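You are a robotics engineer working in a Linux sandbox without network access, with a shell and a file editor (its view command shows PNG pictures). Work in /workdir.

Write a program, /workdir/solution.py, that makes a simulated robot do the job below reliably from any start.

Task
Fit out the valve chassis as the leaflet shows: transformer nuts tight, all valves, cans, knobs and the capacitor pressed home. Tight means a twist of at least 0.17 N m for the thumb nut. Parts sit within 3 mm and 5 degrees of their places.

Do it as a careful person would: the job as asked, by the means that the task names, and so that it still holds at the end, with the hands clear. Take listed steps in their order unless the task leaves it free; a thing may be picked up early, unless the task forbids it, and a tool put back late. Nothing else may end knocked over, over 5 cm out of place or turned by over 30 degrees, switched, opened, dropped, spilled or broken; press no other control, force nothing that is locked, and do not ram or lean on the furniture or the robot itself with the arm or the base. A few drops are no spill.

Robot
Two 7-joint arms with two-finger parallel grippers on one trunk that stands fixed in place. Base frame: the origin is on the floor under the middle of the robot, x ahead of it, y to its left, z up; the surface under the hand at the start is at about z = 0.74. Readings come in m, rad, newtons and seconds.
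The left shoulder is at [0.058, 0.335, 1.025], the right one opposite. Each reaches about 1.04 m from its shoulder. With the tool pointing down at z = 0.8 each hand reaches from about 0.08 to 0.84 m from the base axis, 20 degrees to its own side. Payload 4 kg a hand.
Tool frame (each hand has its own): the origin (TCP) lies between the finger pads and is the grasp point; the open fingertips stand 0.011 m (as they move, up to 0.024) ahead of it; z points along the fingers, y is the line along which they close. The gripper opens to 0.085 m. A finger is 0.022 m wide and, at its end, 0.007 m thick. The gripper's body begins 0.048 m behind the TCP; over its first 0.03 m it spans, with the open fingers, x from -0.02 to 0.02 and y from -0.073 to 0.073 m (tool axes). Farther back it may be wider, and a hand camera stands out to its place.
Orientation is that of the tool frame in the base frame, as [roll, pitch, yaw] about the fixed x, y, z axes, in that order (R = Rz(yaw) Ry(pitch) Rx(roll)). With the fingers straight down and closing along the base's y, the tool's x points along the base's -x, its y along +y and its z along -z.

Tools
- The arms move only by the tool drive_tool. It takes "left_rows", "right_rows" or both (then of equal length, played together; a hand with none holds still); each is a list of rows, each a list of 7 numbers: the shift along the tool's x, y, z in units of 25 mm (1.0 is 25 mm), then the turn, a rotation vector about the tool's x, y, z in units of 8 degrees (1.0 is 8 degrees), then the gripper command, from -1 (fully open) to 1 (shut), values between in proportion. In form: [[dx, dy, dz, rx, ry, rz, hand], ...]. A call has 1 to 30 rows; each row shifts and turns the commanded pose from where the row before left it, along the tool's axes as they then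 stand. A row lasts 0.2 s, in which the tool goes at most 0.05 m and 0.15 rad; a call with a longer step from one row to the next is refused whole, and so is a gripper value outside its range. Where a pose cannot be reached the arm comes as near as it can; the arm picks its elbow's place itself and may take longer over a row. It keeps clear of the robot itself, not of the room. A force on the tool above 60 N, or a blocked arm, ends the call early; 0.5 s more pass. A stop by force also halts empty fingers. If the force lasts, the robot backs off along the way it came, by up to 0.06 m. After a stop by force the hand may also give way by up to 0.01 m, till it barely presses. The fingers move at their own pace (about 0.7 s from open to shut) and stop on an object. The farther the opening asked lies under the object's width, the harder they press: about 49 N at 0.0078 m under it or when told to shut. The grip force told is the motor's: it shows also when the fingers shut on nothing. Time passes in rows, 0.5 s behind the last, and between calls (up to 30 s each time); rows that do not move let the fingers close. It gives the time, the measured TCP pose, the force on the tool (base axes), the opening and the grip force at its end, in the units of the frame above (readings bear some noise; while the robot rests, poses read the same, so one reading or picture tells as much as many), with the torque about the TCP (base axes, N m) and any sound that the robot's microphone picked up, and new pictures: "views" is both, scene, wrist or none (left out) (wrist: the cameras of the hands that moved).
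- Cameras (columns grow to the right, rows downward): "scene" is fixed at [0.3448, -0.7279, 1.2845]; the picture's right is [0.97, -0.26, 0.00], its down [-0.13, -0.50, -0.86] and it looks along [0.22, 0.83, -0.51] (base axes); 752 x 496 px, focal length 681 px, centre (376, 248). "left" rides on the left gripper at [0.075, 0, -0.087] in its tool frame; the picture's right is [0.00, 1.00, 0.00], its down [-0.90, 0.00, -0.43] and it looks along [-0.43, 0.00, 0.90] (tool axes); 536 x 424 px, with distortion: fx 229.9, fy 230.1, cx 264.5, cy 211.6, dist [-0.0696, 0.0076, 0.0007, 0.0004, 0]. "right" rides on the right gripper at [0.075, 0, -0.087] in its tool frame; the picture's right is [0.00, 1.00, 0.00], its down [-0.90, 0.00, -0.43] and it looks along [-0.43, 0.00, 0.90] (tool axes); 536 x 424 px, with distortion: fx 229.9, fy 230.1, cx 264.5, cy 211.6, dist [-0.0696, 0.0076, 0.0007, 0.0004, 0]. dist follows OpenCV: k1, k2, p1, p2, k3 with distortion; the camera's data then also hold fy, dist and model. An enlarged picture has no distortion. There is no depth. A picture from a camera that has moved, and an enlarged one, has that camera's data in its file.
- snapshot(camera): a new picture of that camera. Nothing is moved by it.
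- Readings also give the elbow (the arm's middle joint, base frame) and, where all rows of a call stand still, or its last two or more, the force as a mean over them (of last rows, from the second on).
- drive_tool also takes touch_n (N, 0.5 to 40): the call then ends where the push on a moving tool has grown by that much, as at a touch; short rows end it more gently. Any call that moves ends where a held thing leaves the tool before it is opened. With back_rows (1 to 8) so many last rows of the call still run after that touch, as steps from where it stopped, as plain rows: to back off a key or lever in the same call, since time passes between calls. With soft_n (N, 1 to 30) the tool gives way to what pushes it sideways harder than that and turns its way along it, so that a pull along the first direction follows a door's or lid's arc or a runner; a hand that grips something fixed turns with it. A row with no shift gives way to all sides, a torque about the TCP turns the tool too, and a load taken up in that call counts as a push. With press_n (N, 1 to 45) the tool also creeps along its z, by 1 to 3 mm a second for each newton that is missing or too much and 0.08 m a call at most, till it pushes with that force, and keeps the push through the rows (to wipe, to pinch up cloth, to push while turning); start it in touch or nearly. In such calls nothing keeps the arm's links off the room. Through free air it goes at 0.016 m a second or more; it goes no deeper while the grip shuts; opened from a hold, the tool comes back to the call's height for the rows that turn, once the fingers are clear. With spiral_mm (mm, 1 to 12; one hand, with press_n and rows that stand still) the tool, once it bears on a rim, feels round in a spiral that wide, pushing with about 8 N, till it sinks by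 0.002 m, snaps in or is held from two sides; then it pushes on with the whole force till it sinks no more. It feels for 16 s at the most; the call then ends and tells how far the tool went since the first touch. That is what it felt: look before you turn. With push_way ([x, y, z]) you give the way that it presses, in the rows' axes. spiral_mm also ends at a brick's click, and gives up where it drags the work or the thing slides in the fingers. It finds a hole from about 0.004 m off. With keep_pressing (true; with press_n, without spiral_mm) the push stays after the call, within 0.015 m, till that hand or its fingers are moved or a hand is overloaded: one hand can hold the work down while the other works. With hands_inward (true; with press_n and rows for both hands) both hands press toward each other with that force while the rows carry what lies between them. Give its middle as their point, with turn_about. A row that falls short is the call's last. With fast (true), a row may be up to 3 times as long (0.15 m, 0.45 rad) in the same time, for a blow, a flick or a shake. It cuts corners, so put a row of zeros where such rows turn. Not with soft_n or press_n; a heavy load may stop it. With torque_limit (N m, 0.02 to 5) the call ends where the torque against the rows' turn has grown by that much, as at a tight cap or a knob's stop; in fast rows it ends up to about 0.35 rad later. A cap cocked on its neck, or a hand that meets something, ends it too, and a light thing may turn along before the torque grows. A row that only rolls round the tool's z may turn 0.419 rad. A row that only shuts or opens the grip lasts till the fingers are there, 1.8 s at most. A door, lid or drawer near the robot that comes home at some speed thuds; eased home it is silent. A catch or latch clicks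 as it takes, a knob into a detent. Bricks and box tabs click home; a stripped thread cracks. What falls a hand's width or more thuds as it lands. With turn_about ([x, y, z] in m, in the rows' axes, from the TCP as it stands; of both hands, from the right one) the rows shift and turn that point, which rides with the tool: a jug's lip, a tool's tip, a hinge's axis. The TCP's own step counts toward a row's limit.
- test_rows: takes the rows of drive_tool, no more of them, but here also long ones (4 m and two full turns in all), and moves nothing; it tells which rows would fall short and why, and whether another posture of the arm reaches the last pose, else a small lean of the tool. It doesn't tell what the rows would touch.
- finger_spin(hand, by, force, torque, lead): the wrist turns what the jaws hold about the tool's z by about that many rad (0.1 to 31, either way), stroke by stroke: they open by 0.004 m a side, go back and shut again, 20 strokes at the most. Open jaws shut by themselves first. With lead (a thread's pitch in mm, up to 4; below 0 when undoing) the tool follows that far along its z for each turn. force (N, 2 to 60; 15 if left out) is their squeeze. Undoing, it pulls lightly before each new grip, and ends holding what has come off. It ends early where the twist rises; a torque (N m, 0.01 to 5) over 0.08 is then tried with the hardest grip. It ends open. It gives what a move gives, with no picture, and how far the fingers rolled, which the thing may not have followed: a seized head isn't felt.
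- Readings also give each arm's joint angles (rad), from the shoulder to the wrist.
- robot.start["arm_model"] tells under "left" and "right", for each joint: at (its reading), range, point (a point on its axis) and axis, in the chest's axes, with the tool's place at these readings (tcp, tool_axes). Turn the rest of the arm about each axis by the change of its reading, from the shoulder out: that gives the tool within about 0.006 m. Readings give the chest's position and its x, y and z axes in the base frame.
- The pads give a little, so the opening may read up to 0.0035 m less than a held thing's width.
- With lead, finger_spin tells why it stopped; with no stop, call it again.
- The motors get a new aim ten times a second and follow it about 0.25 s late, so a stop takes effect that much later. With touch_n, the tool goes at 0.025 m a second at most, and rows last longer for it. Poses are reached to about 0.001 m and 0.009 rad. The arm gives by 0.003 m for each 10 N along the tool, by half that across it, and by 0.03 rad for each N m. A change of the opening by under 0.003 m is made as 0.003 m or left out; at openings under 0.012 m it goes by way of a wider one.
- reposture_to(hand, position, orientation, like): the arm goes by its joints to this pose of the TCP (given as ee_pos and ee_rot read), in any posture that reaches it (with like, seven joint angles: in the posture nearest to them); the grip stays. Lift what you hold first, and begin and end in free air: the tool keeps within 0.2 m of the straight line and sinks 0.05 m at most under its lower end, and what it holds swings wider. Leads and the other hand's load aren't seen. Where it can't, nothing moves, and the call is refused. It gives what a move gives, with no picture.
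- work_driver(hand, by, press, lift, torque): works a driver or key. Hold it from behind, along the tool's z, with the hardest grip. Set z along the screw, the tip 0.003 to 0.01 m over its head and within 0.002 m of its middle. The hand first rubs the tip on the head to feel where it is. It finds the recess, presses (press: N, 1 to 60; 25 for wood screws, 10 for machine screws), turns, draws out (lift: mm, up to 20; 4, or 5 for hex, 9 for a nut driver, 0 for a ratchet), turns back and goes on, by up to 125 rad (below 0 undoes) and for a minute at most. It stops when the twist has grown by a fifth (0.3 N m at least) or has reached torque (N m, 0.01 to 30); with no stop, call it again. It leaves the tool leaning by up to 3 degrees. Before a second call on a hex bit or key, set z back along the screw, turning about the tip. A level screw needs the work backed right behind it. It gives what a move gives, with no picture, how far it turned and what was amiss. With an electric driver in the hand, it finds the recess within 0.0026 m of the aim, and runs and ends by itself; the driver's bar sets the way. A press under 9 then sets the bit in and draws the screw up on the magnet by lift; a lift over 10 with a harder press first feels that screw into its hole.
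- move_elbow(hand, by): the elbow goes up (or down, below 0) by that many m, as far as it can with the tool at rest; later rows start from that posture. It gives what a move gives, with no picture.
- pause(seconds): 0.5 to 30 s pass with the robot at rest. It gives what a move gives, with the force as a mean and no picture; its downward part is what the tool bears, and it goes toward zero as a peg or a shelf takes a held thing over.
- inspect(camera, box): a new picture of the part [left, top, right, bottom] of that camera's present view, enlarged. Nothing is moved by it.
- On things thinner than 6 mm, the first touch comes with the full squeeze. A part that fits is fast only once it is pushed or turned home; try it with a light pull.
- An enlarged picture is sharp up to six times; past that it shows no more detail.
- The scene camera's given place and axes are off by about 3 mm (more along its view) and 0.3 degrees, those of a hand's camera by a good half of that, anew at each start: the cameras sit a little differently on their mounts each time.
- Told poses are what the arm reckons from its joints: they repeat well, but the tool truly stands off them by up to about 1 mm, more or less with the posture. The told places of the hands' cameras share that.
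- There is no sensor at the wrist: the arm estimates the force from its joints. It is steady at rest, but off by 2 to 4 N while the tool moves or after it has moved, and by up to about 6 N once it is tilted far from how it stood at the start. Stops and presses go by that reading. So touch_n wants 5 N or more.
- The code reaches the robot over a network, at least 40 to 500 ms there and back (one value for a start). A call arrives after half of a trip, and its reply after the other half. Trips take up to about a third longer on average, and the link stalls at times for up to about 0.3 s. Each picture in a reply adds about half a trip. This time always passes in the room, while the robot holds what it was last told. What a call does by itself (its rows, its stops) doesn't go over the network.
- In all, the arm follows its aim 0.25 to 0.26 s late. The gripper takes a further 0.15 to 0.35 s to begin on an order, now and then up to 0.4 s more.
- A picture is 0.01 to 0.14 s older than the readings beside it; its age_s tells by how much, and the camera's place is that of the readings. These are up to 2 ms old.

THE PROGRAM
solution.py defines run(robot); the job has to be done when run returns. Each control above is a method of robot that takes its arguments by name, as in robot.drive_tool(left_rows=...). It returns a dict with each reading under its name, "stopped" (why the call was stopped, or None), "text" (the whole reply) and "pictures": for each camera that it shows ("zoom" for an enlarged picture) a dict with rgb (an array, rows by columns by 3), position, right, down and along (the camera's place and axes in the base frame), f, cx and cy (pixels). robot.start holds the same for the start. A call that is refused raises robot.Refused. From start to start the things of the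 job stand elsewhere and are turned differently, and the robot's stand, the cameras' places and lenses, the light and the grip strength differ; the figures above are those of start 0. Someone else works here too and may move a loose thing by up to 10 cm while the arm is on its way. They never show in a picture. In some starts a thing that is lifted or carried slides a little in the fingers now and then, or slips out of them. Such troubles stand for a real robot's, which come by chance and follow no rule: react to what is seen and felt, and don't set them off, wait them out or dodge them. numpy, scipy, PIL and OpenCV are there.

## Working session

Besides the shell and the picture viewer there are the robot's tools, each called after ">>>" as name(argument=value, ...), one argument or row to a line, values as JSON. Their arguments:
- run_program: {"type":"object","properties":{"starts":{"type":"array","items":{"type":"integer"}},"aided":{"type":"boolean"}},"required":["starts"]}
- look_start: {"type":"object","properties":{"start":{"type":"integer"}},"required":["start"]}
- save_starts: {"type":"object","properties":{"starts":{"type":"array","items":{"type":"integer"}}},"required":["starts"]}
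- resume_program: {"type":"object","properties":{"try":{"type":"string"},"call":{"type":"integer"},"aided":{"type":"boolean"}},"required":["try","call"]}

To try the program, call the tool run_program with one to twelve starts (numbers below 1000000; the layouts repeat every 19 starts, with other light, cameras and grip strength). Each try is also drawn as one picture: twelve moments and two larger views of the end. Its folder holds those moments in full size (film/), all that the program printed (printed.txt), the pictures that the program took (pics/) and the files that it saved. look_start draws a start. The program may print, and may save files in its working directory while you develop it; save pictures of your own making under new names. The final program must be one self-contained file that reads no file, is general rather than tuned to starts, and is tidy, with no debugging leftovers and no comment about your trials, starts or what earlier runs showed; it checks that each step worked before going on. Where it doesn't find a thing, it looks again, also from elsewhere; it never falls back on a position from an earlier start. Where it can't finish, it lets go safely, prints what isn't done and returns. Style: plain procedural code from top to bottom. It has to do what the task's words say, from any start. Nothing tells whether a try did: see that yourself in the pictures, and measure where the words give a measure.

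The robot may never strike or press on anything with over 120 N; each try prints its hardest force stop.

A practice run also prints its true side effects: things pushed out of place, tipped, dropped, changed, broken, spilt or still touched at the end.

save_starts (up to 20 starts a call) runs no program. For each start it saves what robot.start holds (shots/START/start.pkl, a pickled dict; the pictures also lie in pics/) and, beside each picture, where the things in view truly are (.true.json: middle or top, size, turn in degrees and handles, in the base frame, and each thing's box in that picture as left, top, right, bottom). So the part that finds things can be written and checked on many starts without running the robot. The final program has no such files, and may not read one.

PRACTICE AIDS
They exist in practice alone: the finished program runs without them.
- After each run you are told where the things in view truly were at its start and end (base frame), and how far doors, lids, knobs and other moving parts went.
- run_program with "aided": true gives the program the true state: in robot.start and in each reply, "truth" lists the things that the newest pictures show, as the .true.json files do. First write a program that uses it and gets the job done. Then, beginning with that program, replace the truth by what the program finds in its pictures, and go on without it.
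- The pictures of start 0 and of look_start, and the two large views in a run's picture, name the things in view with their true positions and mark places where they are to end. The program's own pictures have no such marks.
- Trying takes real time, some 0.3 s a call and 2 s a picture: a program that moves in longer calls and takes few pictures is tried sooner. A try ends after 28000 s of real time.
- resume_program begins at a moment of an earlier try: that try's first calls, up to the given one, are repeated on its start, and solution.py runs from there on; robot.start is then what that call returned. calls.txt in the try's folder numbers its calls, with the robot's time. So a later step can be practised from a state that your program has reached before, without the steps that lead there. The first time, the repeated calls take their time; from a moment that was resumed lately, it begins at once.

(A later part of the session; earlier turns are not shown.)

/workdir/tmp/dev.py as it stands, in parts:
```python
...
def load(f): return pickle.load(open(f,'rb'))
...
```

```bash
cd /workdir && ls runs/043_start404/pics/*.png | sed 's/.*\///; s/_zoom.png//' | tr '\n' ' ' | cut -c1-700; echo; python3 - <<'E'
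import glob,json,numpy as np
for f in sorted(glob.glob('/workdir/runs/043_start404/pics/*_zoom.json'))[:150]:
    c=json.load(open(f)); n=f.split('/')[-1][:3]
    if c['f']>330: print(n,np.round(c['position'],3),np.round(c['along'],2),round(c['f']))
E
```

```text
000_left.png 000_right.png 000_scene.png 002 004 006 007 010 011 013 014 017 018 021 022 024 025 028 029 032 033 036 039 042 045 048 057 058 061 062 064 065 068 069 071 072 075 076 079 080 082 083 086 087 090 092 095 096 098 099 101 102 105 106 108 109 111 112 115 116 118 119 121 122 125 127 135 136 138 139 141 143 145 146 148 149 151 152 154 156 158 159 161 162 165 167 178 179 182 183 185 186 188 189 191 192 194 195 198 199 201 202 204 205 208 215 216 218 219 222 223 225 226 228 229 231 232 234 235 237 238 240 241 245 251 259 265 282 288 305 308 324 333 347 356 370 379 391 401 414 425 437 446 458 467 478 488 490 502 511 513 525 534 536 539 552 561 564 576 586 588 601 610 616 626 632 

002 [0.457 0.573 1.097] [-0.37 -0.22 -0.9 ] 427
004 [ 0.454 -0.023  1.099] [-0.34 -0.27 -0.9 ] 427
006 [0.66  0.566 1.097] [-0.41 -0.16 -0.9 ] 427
007 [ 0.658 -0.03   1.1  ] [-0.39 -0.2  -0.9 ] 427
010 [0.776 0.539 1.097] [-0.19 -0.06 -0.98] 427
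011 [ 0.778 -0.066  1.099] [-0.19 -0.07 -0.98] 427
013 [0.819 0.35  1.099] [-0.32 -0.01 -0.95] 427
014 [ 0.776 -0.254  1.098] [-0.2  -0.02 -0.98] 427
017 [0.663 0.351 1.097] [-0.43 -0.01 -0.9 ] 427
018 [ 0.663 -0.243  1.098] [-0.43 -0.07 -0.9 ] 427
021 [0.508 0.354 1.09 ] [-0.54 -0.02 -0.84] 428
022 [ 0.505 -0.23   1.09 ] [-0.52 -0.12 -0.84] 427
024 [0.498 0.112 1.09 ] [-0.48  0.24 -0.84] 427
025 [ 0.502 -0.475  1.09 ] [-0.51  0.16 -0.84] 427
028 [0.661 0.136 1.097] [-0.41  0.13 -0.9 ] 427
029 [ 0.661 -0.459  1.098] [-0.42  0.09 -0.9 ] 427
032 [0.776 0.16  1.097] [-0.2   0.04 -0.98] 427
033 [ 0.776 -0.443  1.098] [-0.2   0.03 -0.98] 427
036 [0.503 0.258 1.052] [ 0.04 -0.43 -0.9 ] 427
039 [0.489 0.199 1.053] [ 0.23  0.36 -0.9 ] 427
042 [0.462 0.161 1.054] [ 0.4  -0.17 -0.9 ] 427
045 [0.508 0.119 1.054] [-0.21  0.37 -0.9 ] 427
048 [0.653 0.538 0.898] [ 0.39  0.51 -0.76] 439
057 [0.501 0.506 1.097] [-0.41 -0.16 -0.9 ] 427
058 [ 0.499 -0.089  1.098] [-0.38 -0.21 -0.9 ] 427
061 [0.702 0.5   1.097] [-0.42 -0.11 -0.9 ] 427
062 [ 0.701 -0.095  1.098] [-0.41 -0.15 -0.9 ] 427
064 [0.816 0.482 1.097] [-0.19 -0.04 -0.98] 427
065 [ 0.818 -0.122  1.098] [-0.19 -0.06 -0.98] 427
068 [0.815 0.293 1.097] [-0.2   0.01 -0.98] 427
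069 [ 0.816 -0.311  1.097] [-0.2  -0.01 -0.98] 427
071 [0.703 0.288 1.096] [-0.43  0.03 -0.9 ] 427
072 [ 0.704 -0.308  1.098] [-0.43 -0.02 -0.9 ] 427
075 [0.547 0.281 1.089] [-0.54  0.06 -0.84] 427
076 [ 0.547 -0.304  1.09 ] [-0.54 -0.04 -0.84] 428
079 [0.498 0.069 1.098] [-0.37  0.22 -0.9 ] 427
080 [ 0.501 -0.526  1.098] [-0.4   0.17 -0.9 ] 427
082 [0.699 0.073 1.098] [-0.4   0.16 -0.9 ] 427
083 [ 0.701 -0.522  1.099] [-0.41  0.12 -0.9 ] 427
086 [0.816 0.103 1.098] [-0.19  0.06 -0.98] 427
087 [ 0.816 -0.5    1.099] [-0.19  0.04 -0.98] 427
090 [0.771 0.57  0.991] [-0.37  0.24 -0.9 ] 438
092 [0.593 0.526 0.867] [ 0.4   0.72 -0.57] 439
095 [0.463 0.598 1.089] [-0.45 -0.3  -0.84] 427
096 [0.42  0.021 1.097] [-0.31 -0.3  -0.9 ] 427
098 [0.63  0.568 1.096] [-0.4  -0.17 -0.9 ] 427
099 [0.626 0.014 1.098] [-0.37 -0.23 -0.9 ] 427
101 [0.789 0.551 1.1  ] [-0.31 -0.09 -0.95] 427
102 [ 0.749 -0.026  1.098] [-0.18 -0.09 -0.98] 427
105 [0.789 0.392 1.1  ] [-0.32 -0.03 -0.95] 427
106 [ 0.789 -0.208  1.1  ] [-0.31 -0.06 -0.95] 427
108 [0.633 0.395 1.097] [-0.43 -0.04 -0.9 ] 428
109 [ 0.633 -0.2    1.097] [-0.42 -0.1  -0.9 ] 427
111 [0.516 0.411 1.077] [-0.63 -0.11 -0.77] 427
112 [ 0.472 -0.18   1.09 ] [-0.5  -0.19 -0.84] 427
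115 [0.469 0.156 1.09 ] [-0.49  0.21 -0.84] 427
116 [ 0.516 -0.436  1.076] [-0.62  0.14 -0.77] 427
118 [0.631 0.178 1.098] [-0.41  0.11 -0.9 ] 427
119 [ 0.632 -0.415  1.098] [-0.43  0.06 -0.9 ] 427
121 [0.79  0.191 1.1  ] [-0.31  0.06 -0.95] 427
122 [ 0.788 -0.411  1.101] [-0.32  0.04 -0.95] 427
125 [0.772 0.589 0.981] [-0.39  0.22 -0.9 ] 438
127 [0.73  0.616 0.919] [-0.38  0.21 -0.9 ] 439
135 [0.457 0.572 1.097] [-0.37 -0.23 -0.9 ] 427
136 [ 0.454 -0.023  1.099] [-0.34 -0.27 -0.9 ] 427
138 [0.659 0.566 1.098] [-0.4  -0.16 -0.9 ] 427
139 [ 0.658 -0.03   1.099] [-0.38 -0.2  -0.9 ] 427
141 [0.776 0.538 1.097] [-0.19 -0.06 -0.98] 427
143 [ 0.778 -0.065  1.098] [-0.19 -0.07 -0.98] 427
145 [0.818 0.35  1.1  ] [-0.32 -0.01 -0.95] 427
146 [ 0.775 -0.254  1.099] [-0.2  -0.02 -0.98] 427
148 [0.663 0.351 1.097] [-0.43 -0.01 -0.9 ] 427
149 [ 0.663 -0.243  1.098] [-0.43 -0.07 -0.9 ] 427
151 [0.508 0.353 1.09 ] [-0.54 -0.02 -0.84] 428
152 [ 0.505 -0.229  1.09 ] [-0.52 -0.12 -0.84] 427
154 [0.498 0.112 1.09 ] [-0.48  0.24 -0.84] 427
156 [ 0.502 -0.474  1.09 ] [-0.51  0.16 -0.85] 427
158 [0.661 0.135 1.098] [-0.41  0.13 -0.9 ] 427
159 [ 0.661 -0.46   1.098] [-0.42  0.09 -0.9 ] 427
161 [0.776 0.159 1.097] [-0.19  0.05 -0.98] 427
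162 [ 0.774 -0.443  1.099] [-0.2   0.03 -0.98] 427
165 [0.756 0.597 0.98 ] [-0.34  0.28 -0.9 ] 438
167 [0.718 0.632 0.919] [-0.34  0.26 -0.9 ] 439
178 [0.5   0.504 1.097] [-0.41 -0.15 -0.9 ] 427
179 [ 0.498 -0.088  1.098] [-0.37 -0.21 -0.9 ] 428
182 [0.701 0.5   1.099] [-0.42 -0.1  -0.9 ] 427
183 [ 0.7   -0.094  1.099] [-0.4  -0.15 -0.9 ] 428
185 [0.815 0.481 1.098] [-0.19 -0.04 -0.98] 427
186 [ 0.817 -0.121  1.1  ] [-0.19 -0.05 -0.98] 428
188 [0.815 0.293 1.098] [-0.2   0.01 -0.98] 427
189 [ 0.816 -0.309  1.097] [-0.2  -0.01 -0.98] 427
191 [0.704 0.286 1.097] [-0.43  0.03 -0.9 ] 427
192 [ 0.703 -0.308  1.098] [-0.43 -0.02 -0.9 ] 427
194 [0.546 0.28  1.09 ] [-0.54  0.06 -0.84] 427
195 [ 0.547 -0.304  1.09 ] [-0.54 -0.03 -0.84] 427
198 [0.496 0.068 1.098] [-0.37  0.22 -0.9 ] 427
199 [ 0.499 -0.527  1.098] [-0.39  0.17 -0.9 ] 427
201 [0.7   0.072 1.098] [-0.4   0.16 -0.9 ] 427
202 [ 0.7   -0.522  1.1  ] [-0.42  0.11 -0.9 ] 427
204 [0.816 0.103 1.098] [-0.19  0.06 -0.98] 427
205 [ 0.816 -0.5    1.098] [-0.2   0.04 -0.98] 427
208 [0.472 0.601 0.897] [-0.46 -0.46 -0.76] 439
215 [0.462 0.597 1.089] [-0.45 -0.3  -0.84] 427
216 [0.421 0.02  1.099] [-0.31 -0.3  -0.9 ] 427
218 [0.63  0.566 1.097] [-0.4  -0.16 -0.9 ] 427
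219 [0.627 0.014 1.099] [-0.37 -0.23 -0.9 ] 427
222 [0.788 0.55  1.1  ] [-0.3  -0.09 -0.95] 427
223 [ 0.749 -0.027  1.098] [-0.18 -0.08 -0.98] 427
225 [0.789 0.39  1.1  ] [-0.32 -0.02 -0.95] 427
226 [ 0.789 -0.209  1.101] [-0.31 -0.06 -0.95] 427
228 [0.634 0.394 1.096] [-0.43 -0.04 -0.9 ] 427
229 [ 0.632 -0.199  1.098] [-0.42 -0.1  -0.9 ] 427
231 [0.517 0.411 1.076] [-0.63 -0.11 -0.77] 428
232 [ 0.472 -0.178  1.09 ] [-0.5  -0.19 -0.84] 428
234 [0.47  0.156 1.089] [-0.49  0.21 -0.84] 427
235 [ 0.515 -0.437  1.077] [-0.62  0.14 -0.77] 427
237 [0.631 0.179 1.097] [-0.42  0.11 -0.9 ] 427
238 [ 0.633 -0.416  1.098] [-0.43  0.06 -0.9 ] 427
240 [0.788 0.19  1.1  ] [-0.31  0.06 -0.95] 427
241 [ 0.788 -0.409  1.1  ] [-0.31  0.03 -0.95] 427
245 [0.469 0.605 0.898] [-0.45 -0.47 -0.76] 438
259 [0.73  0.316 0.915] [-0.43  0.08 -0.9 ] 439
282 [0.712 0.131 0.916] [-0.01  0.43 -0.9 ] 439
305 [0.535 0.593 0.969] [ 0.66 -0.14 -0.74] 434
308 [0.604 0.564 0.916] [ 0.39 -0.17 -0.9 ] 439
333 [ 0.835 -0.182  0.915] [ 0.01 -0.55 -0.83] 439
356 [ 0.55  -0.013  0.917] [-0.43  0.   -0.9 ] 438
379 [ 0.803 -0.19   0.938] [ 0.06 -0.05 -1.  ] 438
401 [0.778 0.086 0.917] [-0.25  0.36 -0.9 ] 439
425 [0.744 0.128 0.918] [-0.34 -0.27 -0.9 ] 439
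446 [ 0.734 -0.03   0.918] [-0.39  0.2  -0.9 ] 439
467 [ 0.639 -0.245  0.919] [-0.35 -0.31 -0.88] 439
488 [ 0.678 -0.234  0.969] [-0.36 -0.42 -0.84] 426
490 [ 0.668 -0.28   0.917] [-0.06 -0.43 -0.9 ] 439
511 [ 0.482 -0.08   0.97 ] [-0.42  0.14 -0.9 ] 438
513 [ 0.475 -0.077  0.897] [-0.62  0.2  -0.76] 439
534 [ 0.765 -0.186  0.961] [-0.33  0.47 -0.82] 422
```

```bash
cd /workdir && cat src/60_plan.py
```

```text
# ---------------------------------------------------------------- choosing grasps

def hold_of(part, pose):
    """A part's place in the frame of the tool that takes it. The jaws centre it and turn it square to themselves."""
    position, axes = pose
    own = axes.T @ part.axes
    if part.kind != "transformer" and abs(own[1, 2]) < 0.5:
        own = tool_axes(np.cross([0, 1, 0], own[:, 2]), own[:, 2])
    across = own[:, np.abs(own[1]).argmax()]
    squaring = turn(swing(across, np.round(across[1]) * np.array([0, 1, 0])))
    return thing(part.kind, (part.centre - position) @ axes * [1, 0, 1], squaring @ own)


def carrying(hold, centre, axes):
    """The tool pose that puts a held part at this place."""
    tool = axes @ hold.axes.T
    return centre - tool @ hold.centre, tool


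def carried(hold, pose):
    return thing(hold.kind, pose[0] + pose[1] @ hold.centre, pose[1] @ hold.axes)


def tipped(hold):
    """How a held part stands when the tool leans as far as it may toward righting it."""
    leaning = [tool_axes(heading(0), -UP) @ turn([0, lean, 0]) @ hold.axes for lean in (-np.pi / 4, np.pi / 4)]
    return max(leaning, key=lambda axes: axes[2, 2])


def grip_lines(part):
    """Where the jaws can close on a part: a cost, the point between them, their direction and the width there."""
    model, axis = SHAPES[part.kind], part.axes[:, 2]
    if part.kind == "transformer":
        return [(2.0 * (half > 0.03), part.centre, sign * way, 2 * half)
                for half, way in zip(solids_of(part)[0][2], part.axes.T) if abs(way[2]) < 0.5 for sign in (1, -1)]
    if not is_lying(part):
        point = part.centre + UP * (model.length / 2 - model.dome - 0.003)
        return [(0.0, point, heading(angle), 2 * model.radius) for angle in np.radians(np.arange(0, 360, 20))]
    across = np.cross(UP, axis)
    near_base = model.length / 2 if part.kind in FLAT_PARTS else max(model.length - model.dome - 0.041, 0.01)
    places = [(0.0, near_base), (0.7, near_base + 0.007), (1.0, max(near_base - 0.012, 0.009)),
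              (1.2, model.length / 2), (1.5, model.length - model.dome - 0.008)]
    lines = [(cost, part.centre + (place - model.length / 2) * axis, sign * across, 2 * model.radius)
             for (cost, place), sign in product(places, (1, -1))]
    if model.length < FULL_OPEN - 0.008:
        for aside, skew, sign in product((0, -0.004, 0.004, -0.007, 0.007), (0, -0.2, 0.2), (1, -1)):
            cost = 3.0 + 200 * abs(aside) + 8 * abs(skew)
            lines.append((cost, part.centre + aside * across, sign * yawed(skew) @ axis, model.length))
    return lines


def grasps(job, part):
    """The ways to take a part that keep the fingertips off what it rests on, the plainest first."""
    floor, ways = floor_at(job, part.centre), []
    for cost, point, closing, width in grip_lines(part):
        round_across = is_lying(part) and part.kind != "transformer" and abs(closing @ part.axes[:, 2]) < 0.5
        rolls = (0, -12, 12, -22, 22) if round_across else (0,)
        upright = tool_axes(np.cross(UP, closing), -UP)
        for roll, pitch, slack in product(rolls, (0, -15, 15, -30, 30, -45, 45), (0.014, 0.007)):
            axes = upright @ turn([np.radians(roll), 0, 0]) @ turn([0, np.radians(pitch), 0])
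            opening = min(width + slack, FULL_OPEN)
            droop = 0.011 * abs(axes[2, 0]) + (opening / 2 + 0.008) * abs(axes[2, 1])
            deep = min((point[2] - floor - 0.0015 - droop) / -axes[2, 2], 0.015 if is_lying(part) else 0.022)
            for depth, shallow in ((deep, 0.0), (0.004 if is_lying(part) else 0.6 * deep, 1.0)):
                if 0.003 <= depth <= deep:
                    pose = point + axes[:, 2] * (depth - tip_ahead(width)), axes
                    failures = sum(alike(pose, failed, 0.006, 0.15) for failed in job.failed_grasps)
                    total = cost + abs(pitch) / 25 + abs(roll) / 8 + shallow + (slack < 0.01) + 3 * failures
                    ways.append(SimpleNamespace(cost=total, pose=pose, opening=opening, width=width))
    return sorted(ways, key=lambda way: way.cost)


def crowding(room):
    return np.inf if room < 0.0015 else 4 * max(0.0, 1 - room / 0.006)


def effort(job, hand, *poses):
    """A cost for poses near the arm's limits, or near one that it has failed to reach."""
    load = strain(hand, *poses)
    failures = sum(alike(pose, goal, 0.05, 0.3) for pose in poses for goal in job.unreached)
    return np.inf if load > 1 else 2 * load + 2 * (load > 0.96) + 3 * failures


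def overreach(hand, pose, kind):
    """A cost for holding a part so far out that the arm would sag under it."""
    return 150 * apart(pose, within_reach(hand, pose, kind))[0]


def hover_rise(job, kind, place):
    """How far above its place a part has to be to pass over all that stands on the chassis."""
    highest = max([91] + [z + 500 * SHAPES[other].length for other, (_, _, z) in job.fitted])
    return (highest + 16 - place[2]) / 1000 + SHAPES[kind].length / 2


def best_placing(job, hand, hold, place):
    """The best turn, about the upright, in which a held part can be brought home; and its cost."""
    best = np.inf, None
    if hold.axes[2, 2] > (-0.999 if hold.kind == "nut" else -0.85 if hold.kind == "transformer" else -0.88):
        return best
    solids, rise = obstacles(job), hover_rise(job, hold.kind, place)
    opening = 2 * SHAPES[hold.kind].radius + 0.008 if abs(hold.axes[1, 1]) < 0.5 or hold.kind != "transformer" else 0.08
    for angle in np.radians(np.arange(0, 360, 180 if hold.kind == "transformer" else 15)):
        pose = carrying(hold, spot_on(job.chassis, *place), job.chassis.axes @ yawed(angle))
        above = shifted(pose, (rise - 0.01) * UP)
        cost = effort(job, hand, pose, above) + overreach(hand, above, hold.kind) + 0.2 * abs(posture(hand, pose)[2])
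        if cost < best[0]:
            lowest = shifted(pose, 0.006 * UP) if hold.kind == "nut" else pose
            cost += crowding(clearance(hand_points(lowest, opening), solids) - 0.001)
            best = min(best, (cost, angle), key=lambda option: option[0])
    return best


def best_receiving(job, hand, kind, taken, place):
    """The best hold from above, on a part whose lower `taken` metres lie in the other hand; and its cost."""
    model, best = SHAPES[kind], (np.inf, None)
    shaft, pads = model.length - model.dome, UP * (tip_ahead(2 * model.radius) - 0.008)
    for lean, grip in product(np.radians([0, -8, 8, -16, 16, -24, 24]), (0.026, 0.018)):
        tips = max(shaft - grip, taken + 0.011 * abs(np.sin(lean)))
        held = shaft - tips
        cost = 10 * abs(lean) + 120 * (0.026 - held)
        if cost < best[0] and held > 0.008:
            axes = turn([0, np.pi + lean, 0])
            hold = thing(kind, pads + axes[:, 2] * (model.length / 2 - tips - 0.008), axes)
            best = min(best, (cost + best_placing(job, hand, hold, place)[0], hold), key=lambda option: option[0])
    return best


def onward(job, hand, hold, place, memo):
    """What can follow a grasp: its cost, and the hold for the other hand if the part is to be handed over."""
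    slope, model = hold.axes[2, 2], SHAPES[hold.kind]
    if hold.kind not in FLAT_PARTS and -0.05 < slope < 0.75 and abs(hold.axes[1, 2]) < 0.5:
        crossing = model.length / 2 - hold.centre[0] / hold.axes[0, 2]
        key = hand, round(crossing + 0.015 + 0.01 * slope, 3)
        if key not in memo:
            memo[key] = best_receiving(job, OTHER[hand], hold.kind, key[1], place)
        return 1 + memo[key][0], memo[key][1]
    key = hand, *np.round(hold.centre, 3), *np.round(hold.axes.ravel(), 2)
    if key not in memo:
        memo[key] = best_placing(job, hand, hold, place)[0]
    return memo[key], None


def solids_round(job, part):
    """The solids near a part, but for the one that it rests on."""
    floor = floor_at(job, part.centre)
    return [solid for solid in obstacles(job, part)
            if clearance(part.centre[None], [solid]) < 0.25 and abs(solid[0][2] + solid[2][-1] - floor) > 0.001]


def plan_pick(job, part, place):
    """The best hand and grasp for a part. Where none leads on to `place`, the part is to be put aside first."""
    solids, best, memo = solids_round(job, part), SimpleNamespace(cost=np.inf), {}
    for way in grasps(job, part):
        for hand in HANDS if way.cost < best.cost else ():
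            hover, lifted = backed_off(way.pose, 0.065), shifted(way.pose, 0.025 * UP)
            distance, angle = apart(job.aim[hand], hover)
            cost = way.cost + effort(job, hand, way.pose, hover, lifted) + overreach(hand, lifted, part.kind)
            cost += min(8 * distance + 4 * angle, 1.0) + 0.1 * angle
            if cost < best.cost:
                hold = hold_of(part, way.pose)
                further, receiving = onward(job, hand, hold, place, memo) if place else (np.inf, None)
                cost += min(further, DETOUR) + (10 - 10 * tipped(hold)[2, 2] if capsized(part) else 0)
            if cost < best.cost:
                cost += crowding(clearance(hand_points(way.pose, way.opening), solids))
            if cost < best.cost:
                best = SimpleNamespace(cost=cost, part=part, hand=hand, way=way, hover=hover, hold=hold,
                                       receiving=receiving, aside=further > DETOUR)
    return best


def plan_nudge(job, part):
    """A hand, a pose with its shut fingertips on top of a part, and the shift that gives the part most room."""
    model, solids = SHAPES[part.kind], solids_round(job, part)
    core = part.centre + np.linspace(-0.4, 0.4, 5)[:, None] * model.length * part.axes[:, 2]
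    shifts = [0.035 * heading(angle) for angle in np.radians(np.arange(0, 360, 15))]
    shift = max(shifts, key=lambda shift: sum(clearance(core + share * shift, solids) for share in (0.15, 0.4, 0.8)))
    top, options = part.centre + UP * half_height(part.kind, part.axes), []
    for hand, angle, pitch in product(HANDS, np.radians(np.arange(0, 360, 20)), np.radians([0, -20, 20, -40, 40])):
        axes = tool_axes(heading(angle), -UP) @ turn([0, pitch, 0])
        pose = top - axes @ lowest_tip(axes), axes
        poses = [pose, shifted(pose, shift), shifted(pose, 0.06 * UP)]
        cost = effort(job, hand, *poses) + 3 * abs(pitch) + abs(unit(shift) @ axes[:, 1])
        options.append((cost + crowding(room_at(solids, poses, 0.0)) if cost < np.inf else cost, hand, pose))
    cost, hand, pose = min(options, key=lambda option: option[0])
    if cost == np.inf:
        raise Trouble(f"the fingers can't get at the {part.kind}")
    return hand, pose, shift


def plan_handover(job, giver, receiving):
    """Poses for both hands, in a V low over the free bench, and the pose from which the taking hand comes in."""
    hold, taker, solids, options = job.hold[giver], OTHER[giver], obstacles(job), []
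    rise = np.pi / 4 - np.arcsin(hold.axes[2, 2]) / 2
    pointing = np.array([0, SIDE[taker] * np.cos(rise), np.sin(rise)])
    axes = tool_axes(np.cross([1.0, 0, 0], pointing), pointing)
    opening, beyond_top = 2 * SHAPES[hold.kind].radius + 0.028, (SHAPES[hold.kind].dome + 0.05) * pointing
    for x, y, z in product((0.37, 0.43, 0.49, 0.55, 0.61), np.arange(-0.35, 0.31, 0.05), (0.82, 0.86, 0.9, 0.95)):
        centre = np.array([x, y, z])
        giving = min((carrying(hold, centre, axes @ yawed(angle)) for angle in (0, np.pi)),
                     key=lambda pose: pose[1][2, 2])
        taking = max((carrying(receiving, centre, axes @ yawed(angle)) for angle in (np.pi / 2, -np.pi / 2)),
                     key=lambda pose: pose[1][0, 0])
        off_chassis = clearance(np.array([[x, y, TABLE + 0.01]]), solids_of(job.chassis)[:1])
        cost = effort(job, giver, giving) + effort(job, taker, taking, shifted(taking, beyond_top)) + 10 * z
        cost += 25 * max(0.1 - off_chassis, 0) + 10 * max(0.43 - x, 0) + 2 * np.linalg.norm(centre - job.aim[giver][0])
        options.append((cost, giving, taking))
    for cost, giving, taking in sorted(options, key=lambda option: option[0]):
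        waiting = shifted(taking, beyond_top)
        if cost < np.inf and room_at(solids, [giving, backed_off(giving, 0.06), taking, waiting], opening) > 0.02:
            return giving, taking, waiting
    raise Trouble("there is no room to hand the part over")


def plan_aside(job, hand, pickers):
    """A pose that sets the held part down in the open, in easy reach of one of the `pickers`."""
    hold, solids, options = job.hold[hand], obstacles(job), []
    height, size = TABLE + half_height(hold.kind, hold.rest), np.linalg.norm(SHAPES[hold.kind].points, axis=2).max()
    for x, y in product(np.arange(0.34, 0.72, 0.03), np.arange(-0.42, 0.55, 0.03)):
        centre = np.array([x, y, height])
        free = clearance(np.array([[x, y, TABLE + 0.01]]), solids) - size
        stretch = min(abs(np.linalg.norm((centre - SHOULDER[picker])[:2]) - 0.51) for picker in pickers)
        cost = 100 * max(0.05 - free, 0) + 100 * max(stretch - 0.15, 0) + 2 * np.linalg.norm(centre - job.aim[hand][0])
        for angle in np.radians(np.arange(0, 360, 45)) if free > 0.015 else ():
            pose = carrying(hold, centre, yawed(angle) @ hold.rest)
            turning = 0.2 * apart(job.aim[hand], pose)[1]
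            options.append((cost + effort(job, hand, pose, shifted(pose, 0.05 * UP)) + turning, pose))
    opening = min(job.now[hand + "_width"] + 0.014, FULL_OPEN)
    for cost, pose in sorted(options, key=lambda option: option[0]):
        if cost < np.inf and clearance(hand_points(pose, opening), solids) > 0.008:
            return pose
    raise Trouble("there is no room to put the part down")


def pickers_for(job, kind, place):
    """The hands that can take a part from a handy spot and get it to its place."""
    if kind in FLAT_PARTS:
        axes = turn([0, np.pi, 0]) @ yawed(np.pi / 2 * (kind == "transformer"))
        hold = thing(kind, UP * (0.0255 - SHAPES[kind].length / 2), axes)
        costs = {hand: best_placing(job, hand, hold, place)[0] for hand in HANDS}
    else:
        costs = {hand: best_receiving(job, OTHER[hand], kind, 0.025, place)[0] for hand in HANDS}
    return [hand for hand in HANDS if costs[hand] <= min(costs.values()) + 2]
```

```bash
cd /workdir && python3 - <<'E'
import cv2,numpy as np
L=[]
for n in (48,64,90,92,127,141,167,208,245):
    im=cv2.imread(f'runs/043_start404/pics/{n:03d}_zoom.png');im=cv2.resize(im,(430,340));cv2.putText(im,str(n),(3,16),0,.6,(0,255,255),2);L.append(im)
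cv2.imwrite('tmp/m.png',np.vstack([np.hstack(L[i:i+3]) for i in (0,3,6)]))
E
```

```text
(no output)
```

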